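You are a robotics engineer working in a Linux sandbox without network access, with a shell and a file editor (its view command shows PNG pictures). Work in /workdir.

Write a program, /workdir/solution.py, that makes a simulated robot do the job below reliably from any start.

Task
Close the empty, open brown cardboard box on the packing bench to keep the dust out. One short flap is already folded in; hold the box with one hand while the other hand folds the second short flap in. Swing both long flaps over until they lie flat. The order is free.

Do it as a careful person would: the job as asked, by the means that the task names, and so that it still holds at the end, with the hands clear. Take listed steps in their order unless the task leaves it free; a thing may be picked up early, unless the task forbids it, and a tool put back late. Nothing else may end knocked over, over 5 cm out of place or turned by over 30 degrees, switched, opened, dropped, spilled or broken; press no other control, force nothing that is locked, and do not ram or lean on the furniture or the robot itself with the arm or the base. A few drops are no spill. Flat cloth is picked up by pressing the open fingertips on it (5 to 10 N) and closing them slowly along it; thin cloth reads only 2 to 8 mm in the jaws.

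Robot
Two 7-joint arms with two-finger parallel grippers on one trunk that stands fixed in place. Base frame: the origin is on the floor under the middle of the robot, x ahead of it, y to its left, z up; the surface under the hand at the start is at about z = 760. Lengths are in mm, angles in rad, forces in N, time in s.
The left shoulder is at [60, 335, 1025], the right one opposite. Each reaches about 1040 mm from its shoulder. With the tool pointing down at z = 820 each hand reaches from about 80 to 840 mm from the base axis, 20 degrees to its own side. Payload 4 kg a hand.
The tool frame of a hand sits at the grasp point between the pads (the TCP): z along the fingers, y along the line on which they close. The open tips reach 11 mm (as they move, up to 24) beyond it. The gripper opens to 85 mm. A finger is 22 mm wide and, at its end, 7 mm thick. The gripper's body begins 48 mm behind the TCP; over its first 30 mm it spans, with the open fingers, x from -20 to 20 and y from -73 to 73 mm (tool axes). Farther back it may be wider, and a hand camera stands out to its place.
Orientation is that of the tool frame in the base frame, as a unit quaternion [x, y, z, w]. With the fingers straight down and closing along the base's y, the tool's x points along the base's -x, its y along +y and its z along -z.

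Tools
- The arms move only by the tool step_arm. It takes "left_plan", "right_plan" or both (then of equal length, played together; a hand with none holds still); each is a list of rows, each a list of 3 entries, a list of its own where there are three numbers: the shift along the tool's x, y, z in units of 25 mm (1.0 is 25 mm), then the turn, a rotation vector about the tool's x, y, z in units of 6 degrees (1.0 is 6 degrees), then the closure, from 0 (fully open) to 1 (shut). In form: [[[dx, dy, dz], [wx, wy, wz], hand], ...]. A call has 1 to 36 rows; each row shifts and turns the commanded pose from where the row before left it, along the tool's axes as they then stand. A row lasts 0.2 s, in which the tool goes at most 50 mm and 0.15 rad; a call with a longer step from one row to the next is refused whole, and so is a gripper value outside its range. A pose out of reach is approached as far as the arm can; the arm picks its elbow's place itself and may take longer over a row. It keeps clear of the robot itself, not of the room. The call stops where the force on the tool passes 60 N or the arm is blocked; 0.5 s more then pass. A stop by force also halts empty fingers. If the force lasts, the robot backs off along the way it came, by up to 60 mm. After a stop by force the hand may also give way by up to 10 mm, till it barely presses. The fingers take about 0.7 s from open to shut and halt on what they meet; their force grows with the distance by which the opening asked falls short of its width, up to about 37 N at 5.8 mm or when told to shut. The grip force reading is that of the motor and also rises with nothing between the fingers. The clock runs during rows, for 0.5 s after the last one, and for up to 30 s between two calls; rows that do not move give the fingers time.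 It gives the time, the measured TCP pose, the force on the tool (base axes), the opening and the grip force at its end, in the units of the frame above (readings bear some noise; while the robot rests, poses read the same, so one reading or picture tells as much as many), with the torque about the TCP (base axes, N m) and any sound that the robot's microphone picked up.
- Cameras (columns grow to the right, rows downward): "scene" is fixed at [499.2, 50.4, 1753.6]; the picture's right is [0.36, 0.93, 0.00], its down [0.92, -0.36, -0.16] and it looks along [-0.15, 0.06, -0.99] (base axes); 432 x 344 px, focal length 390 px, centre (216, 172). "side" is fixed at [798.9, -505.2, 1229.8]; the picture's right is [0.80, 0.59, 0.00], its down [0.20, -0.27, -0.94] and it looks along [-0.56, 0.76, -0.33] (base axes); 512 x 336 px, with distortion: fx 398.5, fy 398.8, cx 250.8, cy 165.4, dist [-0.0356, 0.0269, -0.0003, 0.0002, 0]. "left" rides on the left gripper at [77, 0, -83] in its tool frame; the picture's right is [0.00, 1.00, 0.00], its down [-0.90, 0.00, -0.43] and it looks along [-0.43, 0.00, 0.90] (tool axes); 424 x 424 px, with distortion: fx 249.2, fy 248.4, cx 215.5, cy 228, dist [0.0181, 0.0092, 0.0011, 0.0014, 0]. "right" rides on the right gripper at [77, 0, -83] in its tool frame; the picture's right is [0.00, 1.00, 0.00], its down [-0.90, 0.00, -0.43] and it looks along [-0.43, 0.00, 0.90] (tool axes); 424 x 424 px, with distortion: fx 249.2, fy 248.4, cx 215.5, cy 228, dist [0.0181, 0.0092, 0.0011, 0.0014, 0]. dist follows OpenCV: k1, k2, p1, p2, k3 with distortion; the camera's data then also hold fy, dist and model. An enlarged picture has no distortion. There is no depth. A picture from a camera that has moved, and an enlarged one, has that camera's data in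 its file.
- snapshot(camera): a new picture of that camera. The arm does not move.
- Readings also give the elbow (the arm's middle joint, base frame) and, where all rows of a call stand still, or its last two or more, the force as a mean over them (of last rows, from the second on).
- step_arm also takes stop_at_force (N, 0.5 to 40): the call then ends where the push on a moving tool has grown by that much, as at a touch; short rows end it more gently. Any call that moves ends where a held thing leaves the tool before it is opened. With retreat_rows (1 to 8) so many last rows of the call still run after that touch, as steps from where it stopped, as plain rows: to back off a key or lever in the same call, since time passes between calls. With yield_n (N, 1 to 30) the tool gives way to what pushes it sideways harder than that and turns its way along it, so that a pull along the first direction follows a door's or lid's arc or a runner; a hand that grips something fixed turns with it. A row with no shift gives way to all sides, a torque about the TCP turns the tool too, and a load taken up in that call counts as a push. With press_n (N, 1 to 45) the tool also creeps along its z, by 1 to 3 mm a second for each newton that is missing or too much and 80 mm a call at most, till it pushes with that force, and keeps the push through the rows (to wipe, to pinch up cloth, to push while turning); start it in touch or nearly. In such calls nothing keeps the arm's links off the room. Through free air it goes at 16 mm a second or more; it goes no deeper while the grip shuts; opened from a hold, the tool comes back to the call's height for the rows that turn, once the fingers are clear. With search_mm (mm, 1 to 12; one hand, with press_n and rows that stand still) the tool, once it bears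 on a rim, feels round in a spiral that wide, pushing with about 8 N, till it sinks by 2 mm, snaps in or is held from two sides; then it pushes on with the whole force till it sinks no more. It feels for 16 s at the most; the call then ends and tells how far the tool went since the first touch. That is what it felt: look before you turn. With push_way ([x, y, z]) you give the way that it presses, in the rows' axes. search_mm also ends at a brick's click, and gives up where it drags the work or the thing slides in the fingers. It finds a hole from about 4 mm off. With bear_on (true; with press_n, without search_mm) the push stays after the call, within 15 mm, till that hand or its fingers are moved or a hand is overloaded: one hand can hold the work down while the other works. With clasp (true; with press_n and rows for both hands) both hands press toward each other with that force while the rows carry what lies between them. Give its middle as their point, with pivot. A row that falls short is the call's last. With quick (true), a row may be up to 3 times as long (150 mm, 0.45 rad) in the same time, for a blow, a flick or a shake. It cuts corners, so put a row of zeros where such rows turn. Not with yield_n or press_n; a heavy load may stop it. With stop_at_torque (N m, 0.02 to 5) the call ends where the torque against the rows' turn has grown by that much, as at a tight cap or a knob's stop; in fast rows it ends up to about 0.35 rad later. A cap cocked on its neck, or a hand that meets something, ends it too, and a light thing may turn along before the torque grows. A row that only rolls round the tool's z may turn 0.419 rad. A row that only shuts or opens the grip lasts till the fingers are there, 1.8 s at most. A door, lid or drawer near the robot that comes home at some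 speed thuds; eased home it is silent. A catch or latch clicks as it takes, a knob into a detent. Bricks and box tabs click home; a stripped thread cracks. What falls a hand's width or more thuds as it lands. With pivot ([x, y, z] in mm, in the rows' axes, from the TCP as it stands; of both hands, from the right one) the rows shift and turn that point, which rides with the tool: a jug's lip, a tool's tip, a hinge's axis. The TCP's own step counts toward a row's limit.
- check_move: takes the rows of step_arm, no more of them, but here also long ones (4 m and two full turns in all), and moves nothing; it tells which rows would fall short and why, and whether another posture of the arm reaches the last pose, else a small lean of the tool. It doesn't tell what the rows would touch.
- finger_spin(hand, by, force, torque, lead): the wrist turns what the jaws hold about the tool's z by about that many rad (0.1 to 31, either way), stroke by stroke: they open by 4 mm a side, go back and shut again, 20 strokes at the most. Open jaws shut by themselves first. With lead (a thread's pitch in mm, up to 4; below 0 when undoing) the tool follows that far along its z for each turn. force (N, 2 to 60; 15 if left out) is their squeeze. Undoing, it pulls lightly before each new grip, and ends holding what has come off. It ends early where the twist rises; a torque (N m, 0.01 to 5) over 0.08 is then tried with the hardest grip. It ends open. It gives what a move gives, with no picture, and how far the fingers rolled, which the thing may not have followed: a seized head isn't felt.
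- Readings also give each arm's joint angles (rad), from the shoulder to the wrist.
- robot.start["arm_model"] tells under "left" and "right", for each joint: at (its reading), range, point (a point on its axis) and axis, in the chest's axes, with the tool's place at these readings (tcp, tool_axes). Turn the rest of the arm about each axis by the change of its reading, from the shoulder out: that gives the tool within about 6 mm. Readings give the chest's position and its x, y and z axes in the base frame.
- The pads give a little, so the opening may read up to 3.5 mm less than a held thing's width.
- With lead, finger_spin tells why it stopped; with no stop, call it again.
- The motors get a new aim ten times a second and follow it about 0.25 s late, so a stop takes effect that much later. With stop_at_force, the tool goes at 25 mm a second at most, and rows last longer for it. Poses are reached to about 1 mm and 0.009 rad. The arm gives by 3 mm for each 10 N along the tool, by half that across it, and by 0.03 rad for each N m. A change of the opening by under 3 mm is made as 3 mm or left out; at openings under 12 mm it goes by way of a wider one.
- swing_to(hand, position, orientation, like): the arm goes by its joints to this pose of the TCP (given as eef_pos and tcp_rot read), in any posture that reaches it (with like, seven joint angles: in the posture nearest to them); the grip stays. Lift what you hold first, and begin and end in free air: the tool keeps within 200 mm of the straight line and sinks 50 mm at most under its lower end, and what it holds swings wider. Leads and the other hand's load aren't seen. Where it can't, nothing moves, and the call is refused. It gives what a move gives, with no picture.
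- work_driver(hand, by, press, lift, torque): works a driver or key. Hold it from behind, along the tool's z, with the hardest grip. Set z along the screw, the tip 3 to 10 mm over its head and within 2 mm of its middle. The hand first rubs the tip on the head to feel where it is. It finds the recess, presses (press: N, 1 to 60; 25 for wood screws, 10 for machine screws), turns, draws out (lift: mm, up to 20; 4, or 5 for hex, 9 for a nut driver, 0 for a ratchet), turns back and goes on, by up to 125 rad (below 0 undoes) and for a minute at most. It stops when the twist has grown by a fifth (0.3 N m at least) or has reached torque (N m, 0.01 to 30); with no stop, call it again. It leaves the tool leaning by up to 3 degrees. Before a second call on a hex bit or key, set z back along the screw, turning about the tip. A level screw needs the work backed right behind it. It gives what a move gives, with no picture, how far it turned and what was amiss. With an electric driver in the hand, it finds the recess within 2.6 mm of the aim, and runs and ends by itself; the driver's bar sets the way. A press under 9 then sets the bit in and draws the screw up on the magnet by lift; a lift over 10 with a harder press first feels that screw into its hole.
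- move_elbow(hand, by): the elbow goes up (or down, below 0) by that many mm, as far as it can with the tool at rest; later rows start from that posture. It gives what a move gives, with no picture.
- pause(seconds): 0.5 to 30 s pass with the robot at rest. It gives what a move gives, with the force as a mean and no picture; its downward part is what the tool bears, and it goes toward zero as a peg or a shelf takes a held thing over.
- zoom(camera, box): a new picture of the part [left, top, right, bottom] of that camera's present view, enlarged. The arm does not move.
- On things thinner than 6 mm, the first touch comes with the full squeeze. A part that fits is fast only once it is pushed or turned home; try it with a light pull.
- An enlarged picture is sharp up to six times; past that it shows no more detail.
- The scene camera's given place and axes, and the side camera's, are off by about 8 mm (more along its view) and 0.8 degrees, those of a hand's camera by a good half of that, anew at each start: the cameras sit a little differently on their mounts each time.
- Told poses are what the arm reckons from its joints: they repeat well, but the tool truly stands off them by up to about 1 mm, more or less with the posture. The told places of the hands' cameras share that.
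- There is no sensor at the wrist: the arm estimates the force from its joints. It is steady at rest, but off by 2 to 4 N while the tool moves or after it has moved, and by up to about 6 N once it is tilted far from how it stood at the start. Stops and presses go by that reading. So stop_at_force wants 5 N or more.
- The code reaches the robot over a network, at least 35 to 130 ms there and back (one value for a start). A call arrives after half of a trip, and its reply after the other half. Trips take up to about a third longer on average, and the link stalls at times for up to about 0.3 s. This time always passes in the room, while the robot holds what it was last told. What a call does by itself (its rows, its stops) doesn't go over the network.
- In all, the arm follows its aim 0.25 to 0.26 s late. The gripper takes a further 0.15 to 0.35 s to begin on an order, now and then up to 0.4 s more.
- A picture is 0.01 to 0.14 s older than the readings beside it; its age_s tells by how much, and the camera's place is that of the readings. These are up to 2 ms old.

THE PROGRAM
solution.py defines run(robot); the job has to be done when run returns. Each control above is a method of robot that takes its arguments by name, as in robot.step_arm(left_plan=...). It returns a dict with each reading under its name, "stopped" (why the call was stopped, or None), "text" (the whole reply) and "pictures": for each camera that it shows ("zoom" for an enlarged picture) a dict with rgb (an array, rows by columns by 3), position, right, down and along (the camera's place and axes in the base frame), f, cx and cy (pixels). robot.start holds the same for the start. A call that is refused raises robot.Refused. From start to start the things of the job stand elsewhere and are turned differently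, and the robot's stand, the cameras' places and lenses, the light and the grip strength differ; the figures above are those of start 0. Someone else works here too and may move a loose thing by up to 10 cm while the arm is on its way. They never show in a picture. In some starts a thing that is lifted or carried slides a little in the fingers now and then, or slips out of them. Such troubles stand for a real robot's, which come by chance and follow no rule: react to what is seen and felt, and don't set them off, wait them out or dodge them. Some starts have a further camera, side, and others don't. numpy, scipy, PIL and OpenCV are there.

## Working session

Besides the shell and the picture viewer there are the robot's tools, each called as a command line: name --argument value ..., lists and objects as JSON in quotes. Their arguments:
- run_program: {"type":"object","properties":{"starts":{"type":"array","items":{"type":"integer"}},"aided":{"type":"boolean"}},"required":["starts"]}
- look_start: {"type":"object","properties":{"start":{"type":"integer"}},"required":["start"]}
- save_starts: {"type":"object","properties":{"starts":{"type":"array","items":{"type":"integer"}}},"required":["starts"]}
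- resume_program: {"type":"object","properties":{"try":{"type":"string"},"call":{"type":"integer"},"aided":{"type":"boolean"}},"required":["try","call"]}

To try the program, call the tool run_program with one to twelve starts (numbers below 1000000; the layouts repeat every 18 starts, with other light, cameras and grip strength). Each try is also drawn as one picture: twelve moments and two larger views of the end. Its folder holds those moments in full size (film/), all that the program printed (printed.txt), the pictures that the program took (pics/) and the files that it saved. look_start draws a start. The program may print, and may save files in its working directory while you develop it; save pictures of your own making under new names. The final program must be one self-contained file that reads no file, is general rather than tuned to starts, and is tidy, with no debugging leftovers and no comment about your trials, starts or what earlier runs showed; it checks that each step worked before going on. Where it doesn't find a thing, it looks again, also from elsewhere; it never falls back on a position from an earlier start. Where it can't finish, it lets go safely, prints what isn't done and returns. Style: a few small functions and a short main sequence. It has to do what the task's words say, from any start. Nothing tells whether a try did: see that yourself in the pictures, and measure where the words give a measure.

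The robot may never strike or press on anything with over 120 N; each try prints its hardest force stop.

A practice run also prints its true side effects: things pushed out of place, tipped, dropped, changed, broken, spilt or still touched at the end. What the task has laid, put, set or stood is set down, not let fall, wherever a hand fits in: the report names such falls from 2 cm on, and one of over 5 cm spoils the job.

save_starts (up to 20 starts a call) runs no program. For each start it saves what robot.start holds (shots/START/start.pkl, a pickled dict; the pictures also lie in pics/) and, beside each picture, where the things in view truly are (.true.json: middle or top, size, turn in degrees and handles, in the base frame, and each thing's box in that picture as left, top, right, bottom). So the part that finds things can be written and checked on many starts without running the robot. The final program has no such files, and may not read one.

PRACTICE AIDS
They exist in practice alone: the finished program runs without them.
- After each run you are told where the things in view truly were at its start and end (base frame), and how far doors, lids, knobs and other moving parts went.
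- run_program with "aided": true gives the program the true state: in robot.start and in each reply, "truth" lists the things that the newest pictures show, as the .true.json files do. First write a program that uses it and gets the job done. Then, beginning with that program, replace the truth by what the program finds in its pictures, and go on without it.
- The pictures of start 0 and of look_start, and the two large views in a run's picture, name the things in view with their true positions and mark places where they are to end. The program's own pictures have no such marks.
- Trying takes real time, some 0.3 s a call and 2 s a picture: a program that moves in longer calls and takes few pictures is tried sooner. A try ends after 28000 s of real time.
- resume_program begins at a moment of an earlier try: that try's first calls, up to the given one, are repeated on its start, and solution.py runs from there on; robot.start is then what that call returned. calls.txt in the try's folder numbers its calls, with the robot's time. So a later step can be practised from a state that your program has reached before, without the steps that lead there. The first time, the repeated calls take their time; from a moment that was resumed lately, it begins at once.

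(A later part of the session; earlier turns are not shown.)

```bash
cd /workdir; python3 -c "
import pickle,json
for i in range(18):
    s=pickle.load(open(f'shots/{i}/start.pkl','rb'))
    t=json.load(open(f'shots/{i}/pics/000_scene.true.json'))
    print(i,list(s['pictures']),s['left_eef_pos'],s['left_tcp_rot'],s['right_eef_pos'],s['right_tcp_rot'],s['chest position'], s['pictures']['scene']['position'],s['pictures']['scene']['f'])
    for th in t['things']:
        print('    ',{k:v for k,v in th.items() if k not in('box','moves','handles')})
"
python3 -c "
from PIL import Image
import pickle,numpy as np
for cam in ['scene','side','left','right']:
    ims=[]
    for i in range(18):
        s=pickle.load(open(f'/workdir/shots/{i}/start.pkl','rb'))
        ims.append(s['pictures'][cam]['rgb'] if cam in s['pictures'] else None)
    h=max(i.shape[0] for i in ims if i is not None);w=max(i.shape[1] for i in ims if i is not None)
    M=np.zeros((h*4,w*5,3),np.uint8)
    for k,im in enumerate(ims):
        if im is not None: M[k//5*h:k//5*h+im.shape[0],k%5*w:k%5*w+im.shape[1]]=im
    Image.fromarray(M).save(f'/workdir/pics/m_{cam}.png')
"
```

```text
0 ['scene', 'right', 'left', 'side'] [394.5, 236.5, 1176.2] [0.0, 1.0, 0.0, 0.0] [369.8, -69.0, 1142.8] [0.001, 1.0, 0.0, 0.0] [0.1, -0.1, 1024.6] [ 499.2   50.4 1753.6] 390.2
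     {'name': 'master carton', 'centre': [486.0, 44.0, 823.0], 'size': [250.0, 170.0, 127.0], 'yaw': -103.0, 'tilt': 0, 'foot_top_z': [760.0, 887.0]}
     {'name': 'left flap of the master carton', 'centre': [516.0, 177.0, 924.0], 'axis': [-0.98, 0.22, 0.0], 'pivot': [513.0, 164.0, 885.0], 'now': 108.0, 'shut_open': [0.0, 108.0]}
     {'name': 'front flap of the master carton', 'centre': [392.0, 65.0, 927.0], 'axis': [-0.22, -0.98, 0.0], 'pivot': [405.0, 62.0, 888.0], 'now': 108.0, 'shut_open': [0.0, 108.0]}
     {'name': 'back flap of the master carton', 'centre': [580.0, 23.0, 927.0], 'axis': [0.22, 0.98, 0.0], 'pivot': [567.0, 25.0, 888.0], 'now': 108.0, 'shut_open': [0.0, 108.0]}
     {'name': 'right flap of the master carton', 'centre': [468.0, -37.0, 885.0], 'axis': [0.98, -0.22, 0.0], 'pivot': [459.0, -77.0, 885.0], 'now': -0.0, 'shut_open': [0.0, 108.0]}
1 ['scene', 'right', 'left', 'side'] [380.5, 257.5, 1159.2] [0.001, 1.0, -0.001, 0.001] [376.1, -7.3, 1144.4] [0.0, 1.0, 0.001, 0.0] [-0.0, 0.1, 1024.9] [ 624.2  297.6 1685.8] 439.2
     {'name': 'master carton', 'centre': [525.0, 129.0, 823.0], 'size': [250.0, 170.0, 127.0], 'yaw': -85.0, 'tilt': 0, 'foot_top_z': [760.0, 887.0]}
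     {'name': 'left flap of the master carton', 'centre': [513.0, 265.0, 924.0], 'axis': [-1.0, -0.09, 0.0], 'pivot': [514.0, 252.0, 885.0], 'now': 108.0, 'shut_open': [0.0, 108.0]}
     {'name': 'front flap of the master carton', 'centre': [429.0, 120.0, 927.0], 'axis': [0.09, -1.0, 0.0], 'pivot': [442.0, 121.0, 888.0], 'now': 108.0, 'shut_open': [0.0, 108.0]}
     {'name': 'back flap of the master carton', 'centre': [621.0, 138.0, 927.0], 'axis': [-0.09, 1.0, 0.0], 'pivot': [608.0, 136.0, 888.0], 'now': 108.0, 'shut_open': [0.0, 108.0]}
     {'name': 'right flap of the master carton', 'centre': [532.0, 47.0, 885.0], 'axis': [1.0, 0.09, 0.0], 'pivot': [536.0, 6.0, 885.0], 'now': -0.0, 'shut_open': [0.0, 108.0]}
2 ['scene', 'right', 'left', 'side'] [361.4, 105.0, 1148.1] [0.0, 1.0, 0.0, 0.0] [350.1, -137.9, 1186.2] [0.0, 1.0, 0.001, 0.0] [-0.0, 0.0, 1024.8] [ 294.5  -93.5 1757.5] 472.6
     {'name': 'master carton', 'centre': [502.0, -6.0, 823.0], 'size': [250.0, 170.0, 127.0], 'yaw': 13.0, 'tilt': 0, 'foot_top_z': [760.0, 887.0]}
     {'name': 'left flap of the master carton', 'centre': [369.0, -36.0, 924.0], 'axis': [0.22, -0.98, 0.0], 'pivot': [382.0, -33.0, 885.0], 'now': 108.0, 'shut_open': [0.0, 108.0]}
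     {'name': 'front flap of the master carton', 'centre': [523.0, -100.0, 927.0], 'axis': [0.98, 0.22, 0.0], 'pivot': [520.0, -87.0, 888.0], 'now': 108.0, 'shut_open': [0.0, 108.0]}
     {'name': 'back flap of the master carton', 'centre': [481.0, 88.0, 927.0], 'axis': [-0.98, -0.22, 0.0], 'pivot': [484.0, 75.0, 888.0], 'now': 108.0, 'shut_open': [0.0, 108.0]}
     {'name': 'right flap of the master carton', 'centre': [582.0, 12.0, 885.0], 'axis': [-0.22, 0.98, 0.0], 'pivot': [622.0, 21.0, 885.0], 'now': -0.0, 'shut_open': [0.0, 108.0]}
3 ['scene', 'right', 'left', 'side'] [364.7, 89.6, 1147.2] [0.0, 1.0, -0.001, 0.0] [374.1, -268.1, 1193.3] [0.002, 1.0, 0.001, 0.0] [-0.1, 0.2, 1024.8] [ 469.1 -254.7 1753.1] 430.8
     {'name': 'master carton', 'centre': [537.0, -83.0, 823.0], 'size': [250.0, 170.0, 127.0], 'yaw': 33.0, 'tilt': 0, 'foot_top_z': [760.0, 887.0]}
     {'name': 'left flap of the master carton', 'centre': [423.0, -157.0, 924.0], 'axis': [0.54, -0.84, 0.0], 'pivot': [433.0, -150.0, 885.0], 'now': 108.0, 'shut_open': [0.0, 108.0]}
     {'name': 'front flap of the master carton', 'centre': [589.0, -164.0, 927.0], 'axis': [0.84, 0.54, 0.0], 'pivot': [582.0, -153.0, 888.0], 'now': 108.0, 'shut_open': [0.0, 108.0]}
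     {'name': 'back flap of the master carton', 'centre': [485.0, -2.0, 927.0], 'axis': [-0.84, -0.54, 0.0], 'pivot': [492.0, -13.0, 888.0], 'now': 108.0, 'shut_open': [0.0, 108.0]}
     {'name': 'right flap of the master carton', 'centre': [606.0, -38.0, 885.0], 'axis': [-0.54, 0.84, 0.0], 'pivot': [641.0, -16.0, 885.0], 'now': -0.0, 'shut_open': [0.0, 108.0]}
4 ['scene', 'right', 'left', 'side'] [320.3, 197.2, 1192.2] [0.001, 1.0, 0.001, 0.001] [441.6, -128.4, 1096.2] [0.0, 1.0, 0.0, 0.0] [0.1, 0.1, 1024.8] [ 548.7  -91.2 1685.6] 428.7
     {'name': 'master carton', 'centre': [459.0, 106.0, 823.0], 'size': [250.0, 170.0, 127.0], 'yaw': 116.0, 'tilt': 0, 'foot_top_z': [760.0, 887.0]}
     {'name': 'left flap of the master carton', 'centre': [518.0, -17.0, 924.0], 'axis': [0.9, 0.44, 0.0], 'pivot': [513.0, -5.0, 885.0], 'now': 108.0, 'shut_open': [0.0, 108.0]}
     {'name': 'front flap of the master carton', 'centre': [546.0, 148.0, 927.0], 'axis': [-0.44, 0.9, 0.0], 'pivot': [534.0, 142.0, 888.0], 'now': 108.0, 'shut_open': [0.0, 108.0]}
     {'name': 'back flap of the master carton', 'centre': [372.0, 64.0, 927.0], 'axis': [0.44, -0.9, 0.0], 'pivot': [384.0, 70.0, 888.0], 'now': 108.0, 'shut_open': [0.0, 108.0]}
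     {'name': 'right flap of the master carton', 'centre': [423.0, 180.0, 885.0], 'axis': [-0.9, -0.44, 0.0], 'pivot': [405.0, 217.0, 885.0], 'now': -0.0, 'shut_open': [0.0, 108.0]}
     {'name': 'right dust flap', 'centre': [721.0, -182.0, 894.0], 'axis': [-1.0, -0.02, 0.0], 'pivot': [719.0, -182.0, 876.0], 'now': 90.0, 'shut_open': [0.0, 90.0]}
     {'name': 'tuck flap', 'centre': [753.0, -238.0, 952.0], 'axis': [0.02, -1.0, 0.0], 'pivot': [755.0, -238.0, 945.0], 'now': 12.0, 'shut_open': [90.0, 0.0]}
     {'name': 'carton lid', 'centre': [755.0, -238.0, 911.0], 'axis': [-0.02, 1.0, 0.0], 'pivot': [755.0, -238.0, 878.0], 'now': 90.0, 'shut_open': [0.0, 90.0]}
     {'name': 'left dust flap', 'centre': [723.0, -294.0, 894.0], 'axis': [1.0, 0.02, 0.0], 'pivot': [721.0, -294.0, 876.0], 'now': 90.0, 'shut_open': [0.0, 90.0]}
     {'name': 'volume knob', 'centre': [654.0, -367.0, 850.0], 'axis': [0.0, 0.0, -1.0], 'pivot': [654.0, -367.0, 845.0], 'now': 60.0, 'shut_open': [0.0, 120.0]}
     {'name': 'right dust flap', 'centre': [795.0, -175.0, 894.0], 'axis': [-1.0, -0.04, 0.0], 'pivot': [794.0, -175.0, 876.0], 'now': 90.0, 'shut_open': [0.0, 90.0]}
     {'name': 'speaker carton', 'centre': [720.0, -238.0, 819.0], 'size': [113.0, 70.0, 118.0], 'yaw': 91.0, 'tilt': 0, 'foot_top_z': [760.0, 877.0]}
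     {'name': 'power key', 'centre': [657.0, -394.0, 846.0], 'axis': [0.0, 0.0, -1.0], 'now': -0.0, 'shut_open': [0.0, 2.0]}
     {'name': 'tuck flap', 'centre': [829.0, -230.0, 952.0], 'axis': [0.04, -1.0, 0.0], 'pivot': [830.0, -230.0, 945.0], 'now': 12.0, 'shut_open': [90.0, 0.0]}
     {'name': 'scrap of tape', 'centre': [683.0, 23.0, 760.0], 'size': [31.0, 18.0, 0.0], 'yaw': -48.0, 'tilt': 0, 'foot_top_z': [760.0, 760.0]}
     {'name': 'carton lid', 'centre': [830.0, -230.0, 911.0], 'axis': [-0.04, 1.0, 0.0], 'pivot': [830.0, -230.0, 878.0], 'now': 90.0, 'shut_open': [0.0, 90.0]}
5 ['scene', 'right', 'left', 'side'] [538.7, 71.2, 1090.3] [0.001, 1.0, 0.0, 0.0] [361.4, -285.6, 1192.8] [0.002, 1.0, 0.001, 0.001] [0.0, -0.1, 1024.8] [ 157.2 -221.9 1740.4] 472.6
     {'name': 'master carton', 'centre': [487.0, -124.0, 823.0], 'size': [250.0, 170.0, 127.0], 'yaw': -31.0, 'tilt': 0, 'foot_top_z': [760.0, 887.0]}
     {'name': 'left flap of the master carton', 'centre': [370.0, -54.0, 924.0], 'axis': [-0.52, -0.86, 0.0], 'pivot': [381.0, -60.0, 885.0], 'now': 108.0, 'shut_open': [0.0, 108.0]}
     {'name': 'front flap of the master carton', 'centre': [437.0, -207.0, 927.0], 'axis': [0.86, -0.52, 0.0], 'pivot': [444.0, -196.0, 888.0], 'now': 108.0, 'shut_open': [0.0, 108.0]}
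     {'name': 'back flap of the master carton', 'centre': [537.0, -42.0, 927.0], 'axis': [-0.86, 0.52, 0.0], 'pivot': [530.0, -53.0, 888.0], 'now': 108.0, 'shut_open': [0.0, 108.0]}
     {'name': 'right flap of the master carton', 'centre': [558.0, -167.0, 885.0], 'axis': [0.52, 0.86, 0.0], 'pivot': [593.0, -188.0, 885.0], 'now': -0.0, 'shut_open': [0.0, 108.0]}
     {'name': 'scrap of tape', 'centre': [683.0, -27.0, 760.0], 'size': [31.0, 18.0, 0.0], 'yaw': -48.0, 'tilt': 0, 'foot_top_z': [760.0, 760.0]}
     {'name': 'right dust flap', 'centre': [721.0, -232.0, 894.0], 'axis': [-1.0, -0.02, 0.0], 'pivot': [719.0, -232.0, 876.0], 'now': 90.0, 'shut_open': [0.0, 90.0]}
     {'name': 'white packing bag', 'centre': [833.0, 96.0, 768.0], 'corners': [[945.0, 210.0, 767.0], [746.0, 229.0, 760.0], [724.0, -10.0, 762.0], [922.0, -29.0, 769.0]], 'top_z': 772.0, 'own_corners': [[945.0, 210.0, 767.0], [746.0, 229.0, 760.0], [724.0, -10.0, 762.0], [922.0, -29.0, 769.0]], 'lies_open': 1.0}
     {'name': 'right dust flap', 'centre': [795.0, -225.0, 894.0], 'axis': [-1.0, -0.04, 0.0], 'pivot': [794.0, -225.0, 876.0], 'now': 90.0, 'shut_open': [0.0, 90.0]}
     {'name': 'tuck flap', 'centre': [753.0, -288.0, 952.0], 'axis': [0.02, -1.0, 0.0], 'pivot': [755.0, -288.0, 945.0], 'now': 12.0, 'shut_open': [90.0, 0.0]}
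     {'name': 'white packing bag', 'centre': [831.0, 58.0, 761.0], 'corners': [[965.0, 148.0, 761.0], [726.0, 167.0, 760.0], [710.0, -33.0, 760.0], [950.0, -51.0, 760.0]], 'top_z': 762.0, 'own_corners': [[950.0, -51.0, 760.0], [965.0, 148.0, 761.0], [726.0, 167.0, 760.0], [710.0, -33.0, 760.0]], 'lies_open': 1.0}
6 ['scene', 'right', 'left', 'side'] [427.9, 169.0, 1103.5] [0.0, 1.0, 0.0, 0.0] [415.5, -196.9, 1123.1] [0.0, 1.0, 0.0, 0.0] [0.0, 0.2, 1024.6] [ 233.9   14.2 1774.9] 391.0
     {'name': 'master carton', 'centre': [414.0, -44.0, 823.0], 'size': [250.0, 170.0, 127.0], 'yaw': -118.0, 'tilt': 0, 'foot_top_z': [760.0, 887.0]}
     {'name': 'left flap of the master carton', 'centre': [478.0, 76.0, 924.0], 'axis': [-0.88, 0.47, 0.0], 'pivot': [472.0, 65.0, 885.0], 'now': 108.0, 'shut_open': [0.0, 108.0]}
     {'name': 'front flap of the master carton', 'centre': [329.0, 1.0, 927.0], 'axis': [-0.47, -0.88, 0.0], 'pivot': [340.0, -5.0, 888.0], 'now': 108.0, 'shut_open': [0.0, 108.0]}
     {'name': 'back flap of the master carton', 'centre': [499.0, -89.0, 927.0], 'axis': [0.47, 0.88, 0.0], 'pivot': [488.0, -83.0, 888.0], 'now': 108.0, 'shut_open': [0.0, 108.0]}
     {'name': 'right flap of the master carton', 'centre': [375.0, -117.0, 885.0], 'axis': [0.88, -0.47, 0.0], 'pivot': [356.0, -153.0, 885.0], 'now': -0.0, 'shut_open': [0.0, 108.0]}
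     {'name': 'right dust flap', 'centre': [721.0, -282.0, 894.0], 'axis': [-1.0, -0.02, 0.0], 'pivot': [719.0, -282.0, 876.0], 'now': 90.0, 'shut_open': [0.0, 90.0]}
     {'name': 'tuck flap', 'centre': [753.0, -338.0, 952.0], 'axis': [0.02, -1.0, 0.0], 'pivot': [755.0, -338.0, 945.0], 'now': 12.0, 'shut_open': [90.0, 0.0]}
     {'name': 'carton lid', 'centre': [755.0, -338.0, 911.0], 'axis': [-0.02, 1.0, 0.0], 'pivot': [755.0, -338.0, 878.0], 'now': 90.0, 'shut_open': [0.0, 90.0]}
     {'name': 'left dust flap', 'centre': [723.0, -394.0, 894.0], 'axis': [1.0, 0.02, 0.0], 'pivot': [721.0, -394.0, 876.0], 'now': 90.0, 'shut_open': [0.0, 90.0]}
7 ['scene', 'right', 'left', 'side'] [386.7, 249.3, 1141.5] [0.0, 1.0, -0.001, 0.0] [451.4, -90.1, 1068.6] [0.0, 1.0, 0.0, 0.001] [-0.1, 0.0, 1024.8] [ 364.7  131.5 1726.7] 388.0
     {'name': 'master carton', 'centre': [479.0, 91.0, 823.0], 'size': [250.0, 170.0, 127.0], 'yaw': -88.0, 'tilt': 0, 'foot_top_z': [760.0, 887.0]}
     {'name': 'left flap of the master carton', 'centre': [474.0, 227.0, 924.0], 'axis': [-1.0, -0.04, 0.0], 'pivot': [474.0, 214.0, 885.0], 'now': 108.0, 'shut_open': [0.0, 108.0]}
     {'name': 'front flap of the master carton', 'centre': [383.0, 87.0, 927.0], 'axis': [0.04, -1.0, 0.0], 'pivot': [396.0, 88.0, 888.0], 'now': 108.0, 'shut_open': [0.0, 108.0]}
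     {'name': 'back flap of the master carton', 'centre': [575.0, 95.0, 927.0], 'axis': [-0.04, 1.0, 0.0], 'pivot': [562.0, 94.0, 888.0], 'now': 108.0, 'shut_open': [0.0, 108.0]}
     {'name': 'right flap of the master carton', 'centre': [482.0, 8.0, 885.0], 'axis': [1.0, 0.04, 0.0], 'pivot': [484.0, -32.0, 885.0], 'now': -0.0, 'shut_open': [0.0, 108.0]}
     {'name': 'right dust flap', 'centre': [771.0, -182.0, 894.0], 'axis': [-1.0, -0.02, 0.0], 'pivot': [769.0, -182.0, 876.0], 'now': 90.0, 'shut_open': [0.0, 90.0]}
     {'name': 'tuck flap', 'centre': [803.0, -238.0, 952.0], 'axis': [0.02, -1.0, 0.0], 'pivot': [805.0, -238.0, 945.0], 'now': 12.0, 'shut_open': [90.0, 0.0]}
     {'name': 'carton lid', 'centre': [805.0, -238.0, 911.0], 'axis': [-0.02, 1.0, 0.0], 'pivot': [805.0, -238.0, 878.0], 'now': 90.0, 'shut_open': [0.0, 90.0]}
     {'name': 'left dust flap', 'centre': [773.0, -294.0, 894.0], 'axis': [1.0, 0.02, 0.0], 'pivot': [771.0, -294.0, 876.0], 'now': 90.0, 'shut_open': [0.0, 90.0]}
     {'name': 'scrap of tape', 'centre': [733.0, 23.0, 760.0], 'size': [31.0, 18.0, 0.0], 'yaw': -48.0, 'tilt': 0, 'foot_top_z': [760.0, 760.0]}
     {'name': 'volume knob', 'centre': [704.0, -367.0, 850.0], 'axis': [0.0, 0.0, -1.0], 'pivot': [704.0, -367.0, 845.0], 'now': 60.0, 'shut_open': [0.0, 120.0]}
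     {'name': 'right dust flap', 'centre': [845.0, -175.0, 894.0], 'axis': [-1.0, -0.04, 0.0], 'pivot': [844.0, -175.0, 876.0], 'now': 90.0, 'shut_open': [0.0, 90.0]}
     {'name': 'speaker carton', 'centre': [770.0, -238.0, 819.0], 'size': [113.0, 70.0, 118.0], 'yaw': 91.0, 'tilt': 0, 'foot_top_z': [760.0, 877.0]}
8 ['scene', 'right', 'left', 'side'] [365.6, 88.2, 1144.8] [0.0, 1.0, 0.0, 0.0] [454.8, -298.0, 1097.5] [0.001, 1.0, 0.0, 0.0] [-0.2, -0.0, 1024.6] [  -6.1 -205.  2013.8] 472.6
     {'name': 'master carton', 'centre': [521.0, -77.0, 823.0], 'size': [250.0, 170.0, 127.0], 'yaw': -122.0, 'tilt': 0, 'foot_top_z': [760.0, 887.0]}
     {'name': 'left flap of the master carton', 'centre': [593.0, 38.0, 924.0], 'axis': [-0.85, 0.53, 0.0], 'pivot': [587.0, 28.0, 885.0], 'now': 108.0, 'shut_open': [0.0, 108.0]}
     {'name': 'front flap of the master carton', 'centre': [440.0, -26.0, 927.0], 'axis': [-0.53, -0.85, 0.0], 'pivot': [450.0, -33.0, 888.0], 'now': 108.0, 'shut_open': [0.0, 108.0]}
     {'name': 'back flap of the master carton', 'centre': [602.0, -128.0, 927.0], 'axis': [0.53, 0.85, 0.0], 'pivot': [592.0, -121.0, 888.0], 'now': 108.0, 'shut_open': [0.0, 108.0]}
     {'name': 'right flap of the master carton', 'centre': [477.0, -147.0, 885.0], 'axis': [0.85, -0.53, 0.0], 'pivot': [455.0, -182.0, 885.0], 'now': -0.0, 'shut_open': [0.0, 108.0]}
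     {'name': 'volume knob', 'centre': [654.0, -367.0, 850.0], 'axis': [0.0, 0.0, -1.0], 'pivot': [654.0, -367.0, 845.0], 'now': 60.0, 'shut_open': [0.0, 120.0]}
     {'name': 'left dust flap', 'centre': [723.0, -294.0, 894.0], 'axis': [1.0, 0.02, 0.0], 'pivot': [721.0, -294.0, 876.0], 'now': 90.0, 'shut_open': [0.0, 90.0]}
     {'name': 'tuck flap', 'centre': [753.0, -238.0, 952.0], 'axis': [0.02, -1.0, 0.0], 'pivot': [755.0, -238.0, 945.0], 'now': 12.0, 'shut_open': [90.0, 0.0]}
     {'name': 'power key', 'centre': [657.0, -394.0, 846.0], 'axis': [0.0, 0.0, -1.0], 'now': -0.0, 'shut_open': [0.0, 2.0]}
< truncated lines 88-91 >
...877.0]}
     {'name': 'left dust flap', 'centre': [800.0, -287.0, 894.0], 'axis': [1.0, 0.04, 0.0], 'pivot': [798.0, -287.0, 876.0], 'now': 90.0, 'shut_open': [0.0, 90.0]}
     {'name': 'tuck flap', 'centre': [829.0, -230.0, 952.0], 'axis': [0.04, -1.0, 0.0], 'pivot': [830.0, -230.0, 945.0], 'now': 12.0, 'shut_open': [90.0, 0.0]}
     {'name': 'right dust flap', 'centre': [795.0, -175.0, 894.0], 'axis': [-1.0, -0.04, 0.0], 'pivot': [794.0, -175.0, 876.0], 'now': 90.0, 'shut_open': [0.0, 90.0]}
9 ['scene', 'right', 'left', 'side'] [368.1, 275.7, 1136.8] [0.0, 1.0, 0.0, 0.0] [455.5, -60.5, 1116.1] [0.0, 1.0, 0.0, 0.0] [0.1, -0.1, 1024.8] [ 282.9  108.4 1768.4] 394.0
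     {'name': 'master carton', 'centre': [449.0, 146.0, 823.0], 'size': [250.0, 170.0, 127.0], 'yaw': 49.0, 'tilt': 0, 'foot_top_z': [760.0, 887.0]}
     {'name': 'left flap of the master carton', 'centre': [359.0, 43.0, 924.0], 'axis': [0.75, -0.66, 0.0], 'pivot': [368.0, 53.0, 885.0], 'now': 108.0, 'shut_open': [0.0, 108.0]}
     {'name': 'front flap of the master carton', 'centre': [521.0, 83.0, 927.0], 'axis': [0.66, 0.75, 0.0], 'pivot': [512.0, 91.0, 888.0], 'now': 108.0, 'shut_open': [0.0, 108.0]}
     {'name': 'back flap of the master carton', 'centre': [377.0, 209.0, 927.0], 'axis': [-0.66, -0.75, 0.0], 'pivot': [386.0, 201.0, 888.0], 'now': 108.0, 'shut_open': [0.0, 108.0]}
     {'name': 'right flap of the master carton', 'centre': [503.0, 208.0, 885.0], 'axis': [-0.75, 0.66, 0.0], 'pivot': [530.0, 239.0, 885.0], 'now': -0.0, 'shut_open': [0.0, 108.0]}
     {'name': 'right dust flap', 'centre': [721.0, -282.0, 894.0], 'axis': [-1.0, -0.02, 0.0], 'pivot': [719.0, -282.0, 876.0], 'now': 90.0, 'shut_open': [0.0, 90.0]}
     {'name': 'scrap of tape', 'centre': [683.0, -77.0, 760.0], 'size': [31.0, 18.0, 0.0], 'yaw': -48.0, 'tilt': 0, 'foot_top_z': [760.0, 760.0]}
     {'name': 'tuck flap', 'centre': [753.0, -338.0, 952.0], 'axis': [0.02, -1.0, 0.0], 'pivot': [755.0, -338.0, 945.0], 'now': 12.0, 'shut_open': [90.0, 0.0]}
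10 ['scene', 'right', 'left', 'side'] [421.0, 184.3, 1140.5] [0.0, 1.0, 0.0, 0.0] [421.0, -185.3, 1099.8] [0.0, 1.0, 0.0, 0.001] [0.0, -0.1, 1024.8] [ 615.4  -68.1 1680.1] 423.2
     {'name': 'master carton', 'centre': [461.0, 63.0, 823.0], 'size': [250.0, 170.0, 127.0], 'yaw': 71.0, 'tilt': 0, 'foot_top_z': [760.0, 887.0]}
     {'name': 'left flap of the master carton', 'centre': [417.0, -66.0, 924.0], 'axis': [0.95, -0.32, 0.0], 'pivot': [421.0, -54.0, 885.0], 'now': 108.0, 'shut_open': [0.0, 108.0]}
     {'name': 'front flap of the master carton', 'centre': [552.0, 32.0, 927.0], 'axis': [0.32, 0.95, 0.0], 'pivot': [540.0, 36.0, 888.0], 'now': 108.0, 'shut_open': [0.0, 108.0]}
     {'name': 'back flap of the master carton', 'centre': [370.0, 94.0, 927.0], 'axis': [-0.32, -0.95, 0.0], 'pivot': [382.0, 90.0, 888.0], 'now': 108.0, 'shut_open': [0.0, 108.0]}
     {'name': 'right flap of the master carton', 'centre': [487.0, 141.0, 885.0], 'axis': [-0.95, 0.32, 0.0], 'pivot': [501.0, 180.0, 885.0], 'now': -0.0, 'shut_open': [0.0, 108.0]}
     {'name': 'right dust flap', 'centre': [771.0, -232.0, 894.0], 'axis': [-1.0, -0.02, 0.0], 'pivot': [769.0, -232.0, 876.0], 'now': 90.0, 'shut_open': [0.0, 90.0]}
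     {'name': 'left dust flap', 'centre': [773.0, -344.0, 894.0], 'axis': [1.0, 0.02, 0.0], 'pivot': [771.0, -344.0, 876.0], 'now': 90.0, 'shut_open': [0.0, 90.0]}
     {'name': 'carton lid', 'centre': [805.0, -288.0, 911.0], 'axis': [-0.02, 1.0, 0.0], 'pivot': [805.0, -288.0, 878.0], 'now': 90.0, 'shut_open': [0.0, 90.0]}
11 ['scene', 'right', 'left', 'side'] [459.5, -17.0, 1158.8] [0.0, 1.0, 0.0, 0.0] [407.5, -476.3, 1119.9] [0.001, 1.0, 0.0, 0.0] [0.0, 0.0, 1024.7] [ 383.7 -302.2 1722.1] 472.6
     {'name': 'master carton', 'centre': [507.0, -169.0, 823.0], 'size': [250.0, 170.0, 127.0], 'yaw': 85.0, 'tilt': 0, 'foot_top_z': [760.0, 887.0]}
     {'name': 'left flap of the master carton', 'centre': [496.0, -305.0, 924.0], 'axis': [1.0, -0.08, 0.0], 'pivot': [497.0, -292.0, 885.0], 'now': 108.0, 'shut_open': [0.0, 108.0]}
     {'name': 'front flap of the master carton', 'centre': [603.0, -177.0, 927.0], 'axis': [0.08, 1.0, 0.0], 'pivot': [590.0, -176.0, 888.0], 'now': 108.0, 'shut_open': [0.0, 108.0]}
     {'name': 'back flap of the master carton', 'centre': [411.0, -161.0, 927.0], 'axis': [-0.08, -1.0, 0.0], 'pivot': [424.0, -162.0, 888.0], 'now': 108.0, 'shut_open': [0.0, 108.0]}
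     {'name': 'right flap of the master carton', 'centre': [514.0, -87.0, 885.0], 'axis': [-1.0, 0.08, 0.0], 'pivot': [517.0, -46.0, 885.0], 'now': -0.0, 'shut_open': [0.0, 108.0]}
     {'name': 'volume knob', 'centre': [663.0, -487.0, 850.0], 'axis': [0.0, 0.0, -1.0], 'pivot': [663.0, -487.0, 845.0], 'now': 60.0, 'shut_open': [0.0, 120.0]}
     {'name': 'power key', 'centre': [662.0, -514.0, 846.0], 'axis': [0.0, 0.0, -1.0], 'now': -0.0, 'shut_open': [0.0, 2.0]}
     {'name': 'power key', 'centre': [657.0, -394.0, 846.0], 'axis': [0.0, 0.0, -1.0], 'now': -0.0, 'shut_open': [0.0, 2.0]}
     {'name': 'volume knob', 'centre': [654.0, -367.0, 850.0], 'axis': [0.0, 0.0, -1.0], 'pivot': [654.0, -367.0, 845.0], 'now': 60.0, 'shut_open': [0.0, 120.0]}
     {'name': 'volume knob', 'centre': [665.0, -607.0, 850.0], 'axis': [0.0, 0.0, -1.0], 'pivot': [665.0, -607.0, 845.0], 'now': 60.0, 'shut_open': [0.0, 120.0]}
     {'name': 'carrying strap', 'centre': [658.0, -436.0, 809.0], 'axis': [-1.0, -0.07, 0.0], 'pivot': [658.0, -434.0, 834.0], 'now': -0.0, 'shut_open': [0.0, 180.0]}
     {'name': 'carrying strap', 'centre': [655.0, -556.0, 809.0], 'axis': [-0.99, 0.1, 0.0], 'pivot': [655.0, -554.0, 834.0], 'now': -0.0, 'shut_open': [0.0, 180.0]}
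     {'name': 'portable speaker', 'centre': [660.0, -511.0, 802.0], 'size': [90.0, 52.0, 85.0], 'yaw': -96.0, 'tilt': 0, 'foot_top_z': [760.0, 845.0]}
     {'name': 'right dust flap', 'centre': [721.0, -182.0, 894.0], 'axis': [-1.0, -0.02, 0.0], 'pivot': [720.0, -182.0, 876.0], 'now': 90.0, 'shut_open': [0.0, 90.0]}
     {'name': 'power key', 'centre': [667.0, -634.0, 846.0], 'axis': [0.0, 0.0, -1.0], 'now': -0.0, 'shut_open': [0.0, 2.0]}
     {'name': 'portable speaker', 'centre': [655.0, -391.0, 802.0], 'size': [90.0, 52.0, 85.0], 'yaw': -86.0, 'tilt': 0, 'foot_top_z': [760.0, 845.0]}
12 ['scene', 'right', 'left', 'side'] [422.2, 182.1, 1140.0] [0.0, 1.0, 0.0, 0.0] [443.4, -122.0, 1125.4] [0.0, 1.0, 0.0, 0.0] [0.0, 0.1, 1024.8] [ 181.8  -65.9 1732.5] 440.3
     {'name': 'master carton', 'centre': [481.0, 13.0, 823.0], 'size': [250.0, 170.0, 127.0], 'yaw': -78.0, 'tilt': 0, 'foot_top_z': [760.0, 887.0]}
     {'name': 'left flap of the master carton', 'centre': [452.0, 146.0, 924.0], 'axis': [-0.98, -0.21, 0.0], 'pivot': [455.0, 134.0, 885.0], 'now': 108.0, 'shut_open': [0.0, 108.0]}
     {'name': 'front flap of the master carton', 'centre': [387.0, -8.0, 927.0], 'axis': [0.21, -0.98, 0.0], 'pivot': [399.0, -5.0, 888.0], 'now': 108.0, 'shut_open': [0.0, 108.0]}
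     {'name': 'back flap of the master carton', 'centre': [575.0, 33.0, 927.0], 'axis': [-0.21, 0.98, 0.0], 'pivot': [563.0, 31.0, 888.0], 'now': 108.0, 'shut_open': [0.0, 108.0]}
     {'name': 'right flap of the master carton', 'centre': [499.0, -68.0, 885.0], 'axis': [0.98, 0.21, 0.0], 'pivot': [507.0, -108.0, 885.0], 'now': -0.0, 'shut_open': [0.0, 108.0]}
     {'name': 'right dust flap', 'centre': [721.0, -232.0, 894.0], 'axis': [-1.0, -0.02, 0.0], 'pivot': [719.0, -232.0, 876.0], 'now': 90.0, 'shut_open': [0.0, 90.0]}
     {'name': 'tuck flap', 'centre': [753.0, -288.0, 952.0], 'axis': [0.02, -1.0, 0.0], 'pivot': [755.0, -288.0, 945.0], 'now': 12.0, 'shut_open': [90.0, 0.0]}
     {'name': 'carton lid', 'centre': [755.0, -288.0, 911.0], 'axis': [-0.02, 1.0, 0.0], 'pivot': [755.0, -288.0, 878.0], 'now': 90.0, 'shut_open': [0.0, 90.0]}
     {'name': 'right dust flap', 'centre': [795.0, -225.0, 894.0], 'axis': [-1.0, -0.04, 0.0], 'pivot': [794.0, -225.0, 876.0], 'now': 90.0, 'shut_open': [0.0, 90.0]}
     {'name': 'scrap of tape', 'centre': [683.0, -27.0, 760.0], 'size': [31.0, 18.0, 0.0], 'yaw': -48.0, 'tilt': 0, 'foot_top_z': [760.0, 760.0]}
13 ['scene', 'right', 'left', 'side'] [433.9, 399.6, 1140.9] [0.001, 1.0, 0.0, 0.001] [374.8, -31.7, 1069.0] [0.0, 1.0, 0.0, 0.0] [0.1, -0.0, 1024.8] [ 226.1  144.8 1772. ] 348.7
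     {'name': 'master carton', 'centre': [416.0, 144.0, 823.0], 'size': [250.0, 170.0, 127.0], 'yaw': 6.0, 'tilt': 0, 'foot_top_z': [760.0, 887.0]}
     {'name': 'left flap of the master carton', 'centre': [281.0, 130.0, 924.0], 'axis': [0.1, -0.99, 0.0], 'pivot': [293.0, 131.0, 885.0], 'now': 108.0, 'shut_open': [0.0, 108.0]}
     {'name': 'front flap of the master carton', 'centre': [426.0, 48.0, 927.0], 'axis': [0.99, 0.1, 0.0], 'pivot': [424.0, 61.0, 888.0], 'now': 108.0, 'shut_open': [0.0, 108.0]}
     {'name': 'back flap of the master carton', 'centre': [406.0, 240.0, 927.0], 'axis': [-0.99, -0.1, 0.0], 'pivot': [408.0, 227.0, 888.0], 'now': 108.0, 'shut_open': [0.0, 108.0]}
     {'name': 'right flap of the master carton', 'centre': [498.0, 152.0, 885.0], 'axis': [-0.1, 0.99, 0.0], 'pivot': [539.0, 156.0, 885.0], 'now': -0.0, 'shut_open': [0.0, 108.0]}
     {'name': 'scrap of tape', 'centre': [683.0, -27.0, 760.0], 'size': [31.0, 18.0, 0.0], 'yaw': -48.0, 'tilt': 0, 'foot_top_z': [760.0, 760.0]}
     {'name': 'scrap of tape', 'centre': [608.0, 523.0, 760.0], 'size': [21.0, 14.0, 0.0], 'yaw': -65.0, 'tilt': 0, 'foot_top_z': [760.0, 760.0]}
     {'name': 'right dust flap', 'centre': [721.0, -232.0, 894.0], 'axis': [-1.0, -0.02, 0.0], 'pivot': [719.0, -232.0, 876.0], 'now': 90.0, 'shut_open': [0.0, 90.0]}
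14 ['scene', 'right', 'left', 'side'] [371.7, 58.6, 1180.8] [0.001, 1.0, 0.0, 0.001] [383.0, -253.9, 1163.6] [0.0, 1.0, -0.001, 0.0] [0.0, 0.1, 1024.8] [ 240.2  -12.7 1730.3] 472.6
     {'name': 'master carton', 'centre': [527.0, -131.0, 823.0], 'size': [250.0, 170.0, 127.0], 'yaw': -85.0, 'tilt': 0, 'foot_top_z': [760.0, 887.0]}
     {'name': 'left flap of the master carton', 'centre': [516.0, 5.0, 924.0], 'axis': [-1.0, -0.08, 0.0], 'pivot': [517.0, -8.0, 885.0], 'now': 108.0, 'shut_open': [0.0, 108.0]}
     {'name': 'front flap of the master carton', 'centre': [431.0, -139.0, 927.0], 'axis': [0.08, -1.0, 0.0], 'pivot': [444.0, -138.0, 888.0], 'now': 108.0, 'shut_open': [0.0, 108.0]}
     {'name': 'back flap of the master carton', 'centre': [623.0, -123.0, 927.0], 'axis': [-0.08, 1.0, 0.0], 'pivot': [610.0, -124.0, 888.0], 'now': 108.0, 'shut_open': [0.0, 108.0]}
     {'name': 'right flap of the master carton', 'centre': [534.0, -213.0, 885.0], 'axis': [1.0, 0.08, 0.0], 'pivot': [537.0, -254.0, 885.0], 'now': -0.0, 'shut_open': [0.0, 108.0]}
15 ['scene', 'right', 'left', 'side'] [372.8, 50.9, 1192.5] [0.0, 1.0, 0.0, 0.0] [475.3, -353.2, 1101.3] [0.0, 1.0, -0.001, 0.001] [-0.1, 0.1, 1024.8] [ 515.6   -9.8 1742.6] 472.6
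     {'name': 'master carton', 'centre': [586.0, -136.0, 823.0], 'size': [250.0, 170.0, 127.0], 'yaw': 47.0, 'tilt': 0, 'foot_top_z': [760.0, 887.0]}
     {'name': 'left flap of the master carton', 'centre': [493.0, -236.0, 924.0], 'axis': [0.73, -0.68, 0.0], 'pivot': [502.0, -226.0, 885.0], 'now': 108.0, 'shut_open': [0.0, 108.0]}
     {'name': 'front flap of the master carton', 'centre': [656.0, -202.0, 927.0], 'axis': [0.68, 0.73, 0.0], 'pivot': [647.0, -193.0, 888.0], 'now': 108.0, 'shut_open': [0.0, 108.0]}
     {'name': 'back flap of the master carton', 'centre': [516.0, -70.0, 927.0], 'axis': [-0.68, -0.73, 0.0], 'pivot': [525.0, -79.0, 888.0], 'now': 108.0, 'shut_open': [0.0, 108.0]}
     {'name': 'right flap of the master carton', 'centre': [642.0, -76.0, 885.0], 'axis': [-0.73, 0.68, 0.0], 'pivot': [670.0, -46.0, 885.0], 'now': -0.0, 'shut_open': [0.0, 108.0]}
     {'name': 'volume knob', 'centre': [754.0, -467.0, 850.0], 'axis': [0.0, 0.0, -1.0], 'pivot': [754.0, -467.0, 845.0], 'now': 60.0, 'shut_open': [0.0, 120.0]}
     {'name': 'power key', 'centre': [757.0, -494.0, 846.0], 'axis': [0.0, 0.0, -1.0], 'now': -0.0, 'shut_open': [0.0, 2.0]}
     {'name': 'left dust flap', 'centre': [823.0, -394.0, 894.0], 'axis': [1.0, 0.02, 0.0], 'pivot': [821.0, -394.0, 876.0], 'now': 90.0, 'shut_open': [0.0, 90.0]}
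     {'name': 'right dust flap', 'centre': [821.0, -282.0, 894.0], 'axis': [-1.0, -0.02, 0.0], 'pivot': [819.0, -282.0, 876.0], 'now': 90.0, 'shut_open': [0.0, 90.0]}
     {'name': 'carton lid', 'centre': [855.0, -338.0, 911.0], 'axis': [-0.02, 1.0, 0.0], 'pivot': [855.0, -338.0, 878.0], 'now': 90.0, 'shut_open': [0.0, 90.0]}
     {'name': 'portable speaker', 'centre': [755.0, -492.0, 802.0], 'size': [90.0, 52.0, 85.0], 'yaw': -86.0, 'tilt': 0, 'foot_top_z': [760.0, 845.0]}
     {'name': 'volume knob', 'centre': [763.0, -587.0, 850.0], 'axis': [0.0, 0.0, -1.0], 'pivot': [763.0, -587.0, 845.0], 'now': 60.0, 'shut_open': [0.0, 120.0]}
16 ['scene', 'right', 'left', 'side'] [456.0, 59.8, 1157.8] [0.0, 1.0, 0.0, 0.0] [363.1, -282.3, 1175.6] [0.0, 1.0, 0.0, 0.0] [-0.0, -0.0, 1024.8] [ 655.4   48.7 1754.2] 472.6
     {'name': 'master carton', 'centre': [609.0, -178.0, 823.0], 'size': [250.0, 170.0, 127.0], 'yaw': -48.0, 'tilt': 0, 'foot_top_z': [760.0, 887.0]}
     {'name': 'left flap of the master carton', 'centre': [518.0, -76.0, 924.0], 'axis': [-0.75, -0.67, 0.0], 'pivot': [527.0, -86.0, 885.0], 'now': 108.0, 'shut_open': [0.0, 108.0]}
     {'name': 'front flap of the master carton', 'centre': [537.0, -242.0, 927.0], 'axis': [0.67, -0.75, 0.0], 'pivot': [547.0, -234.0, 888.0], 'now': 108.0, 'shut_open': [0.0, 108.0]}
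     {'name': 'back flap of the master carton', 'centre': [681.0, -114.0, 927.0], 'axis': [-0.67, 0.75, 0.0], 'pivot': [671.0, -123.0, 888.0], 'now': 108.0, 'shut_open': [0.0, 108.0]}
     {'name': 'right flap of the master carton', 'centre': [664.0, -240.0, 885.0], 'axis': [0.75, 0.67, 0.0], 'pivot': [691.0, -270.0, 885.0], 'now': -0.0, 'shut_open': [0.0, 108.0]}
17 ['scene', 'right', 'left', 'side'] [400.5, 225.9, 1167.1] [0.0, 1.0, 0.0, 0.0] [415.4, -194.9, 1098.8] [-0.001, 1.0, 0.001, -0.001] [0.1, 0.1, 1024.8] [ 593.1   19.5 1740. ] 338.7
     {'name': 'master carton', 'centre': [538.0, 22.0, 823.0], 'size': [250.0, 170.0, 127.0], 'yaw': -8.0, 'tilt': 0, 'foot_top_z': [760.0, 887.0]}
     {'name': 'left flap of the master carton', 'centre': [403.0, 41.0, 924.0], 'axis': [-0.14, -0.99, 0.0], 'pivot': [416.0, 40.0, 885.0], 'now': 108.0, 'shut_open': [0.0, 108.0]}
     {'name': 'front flap of the master carton', 'centre': [524.0, -73.0, 927.0], 'axis': [0.99, -0.14, 0.0], 'pivot': [526.0, -61.0, 888.0], 'now': 108.0, 'shut_open': [0.0, 108.0]}
     {'name': 'back flap of the master carton', 'centre': [552.0, 117.0, 927.0], 'axis': [-0.99, 0.14, 0.0], 'pivot': [550.0, 105.0, 888.0], 'now': 108.0, 'shut_open': [0.0, 108.0]}
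     {'name': 'right flap of the master carton', 'centre': [620.0, 10.0, 885.0], 'axis': [0.14, 0.99, 0.0], 'pivot': [660.0, 4.0, 885.0], 'now': -0.0, 'shut_open': [0.0, 108.0]}
```

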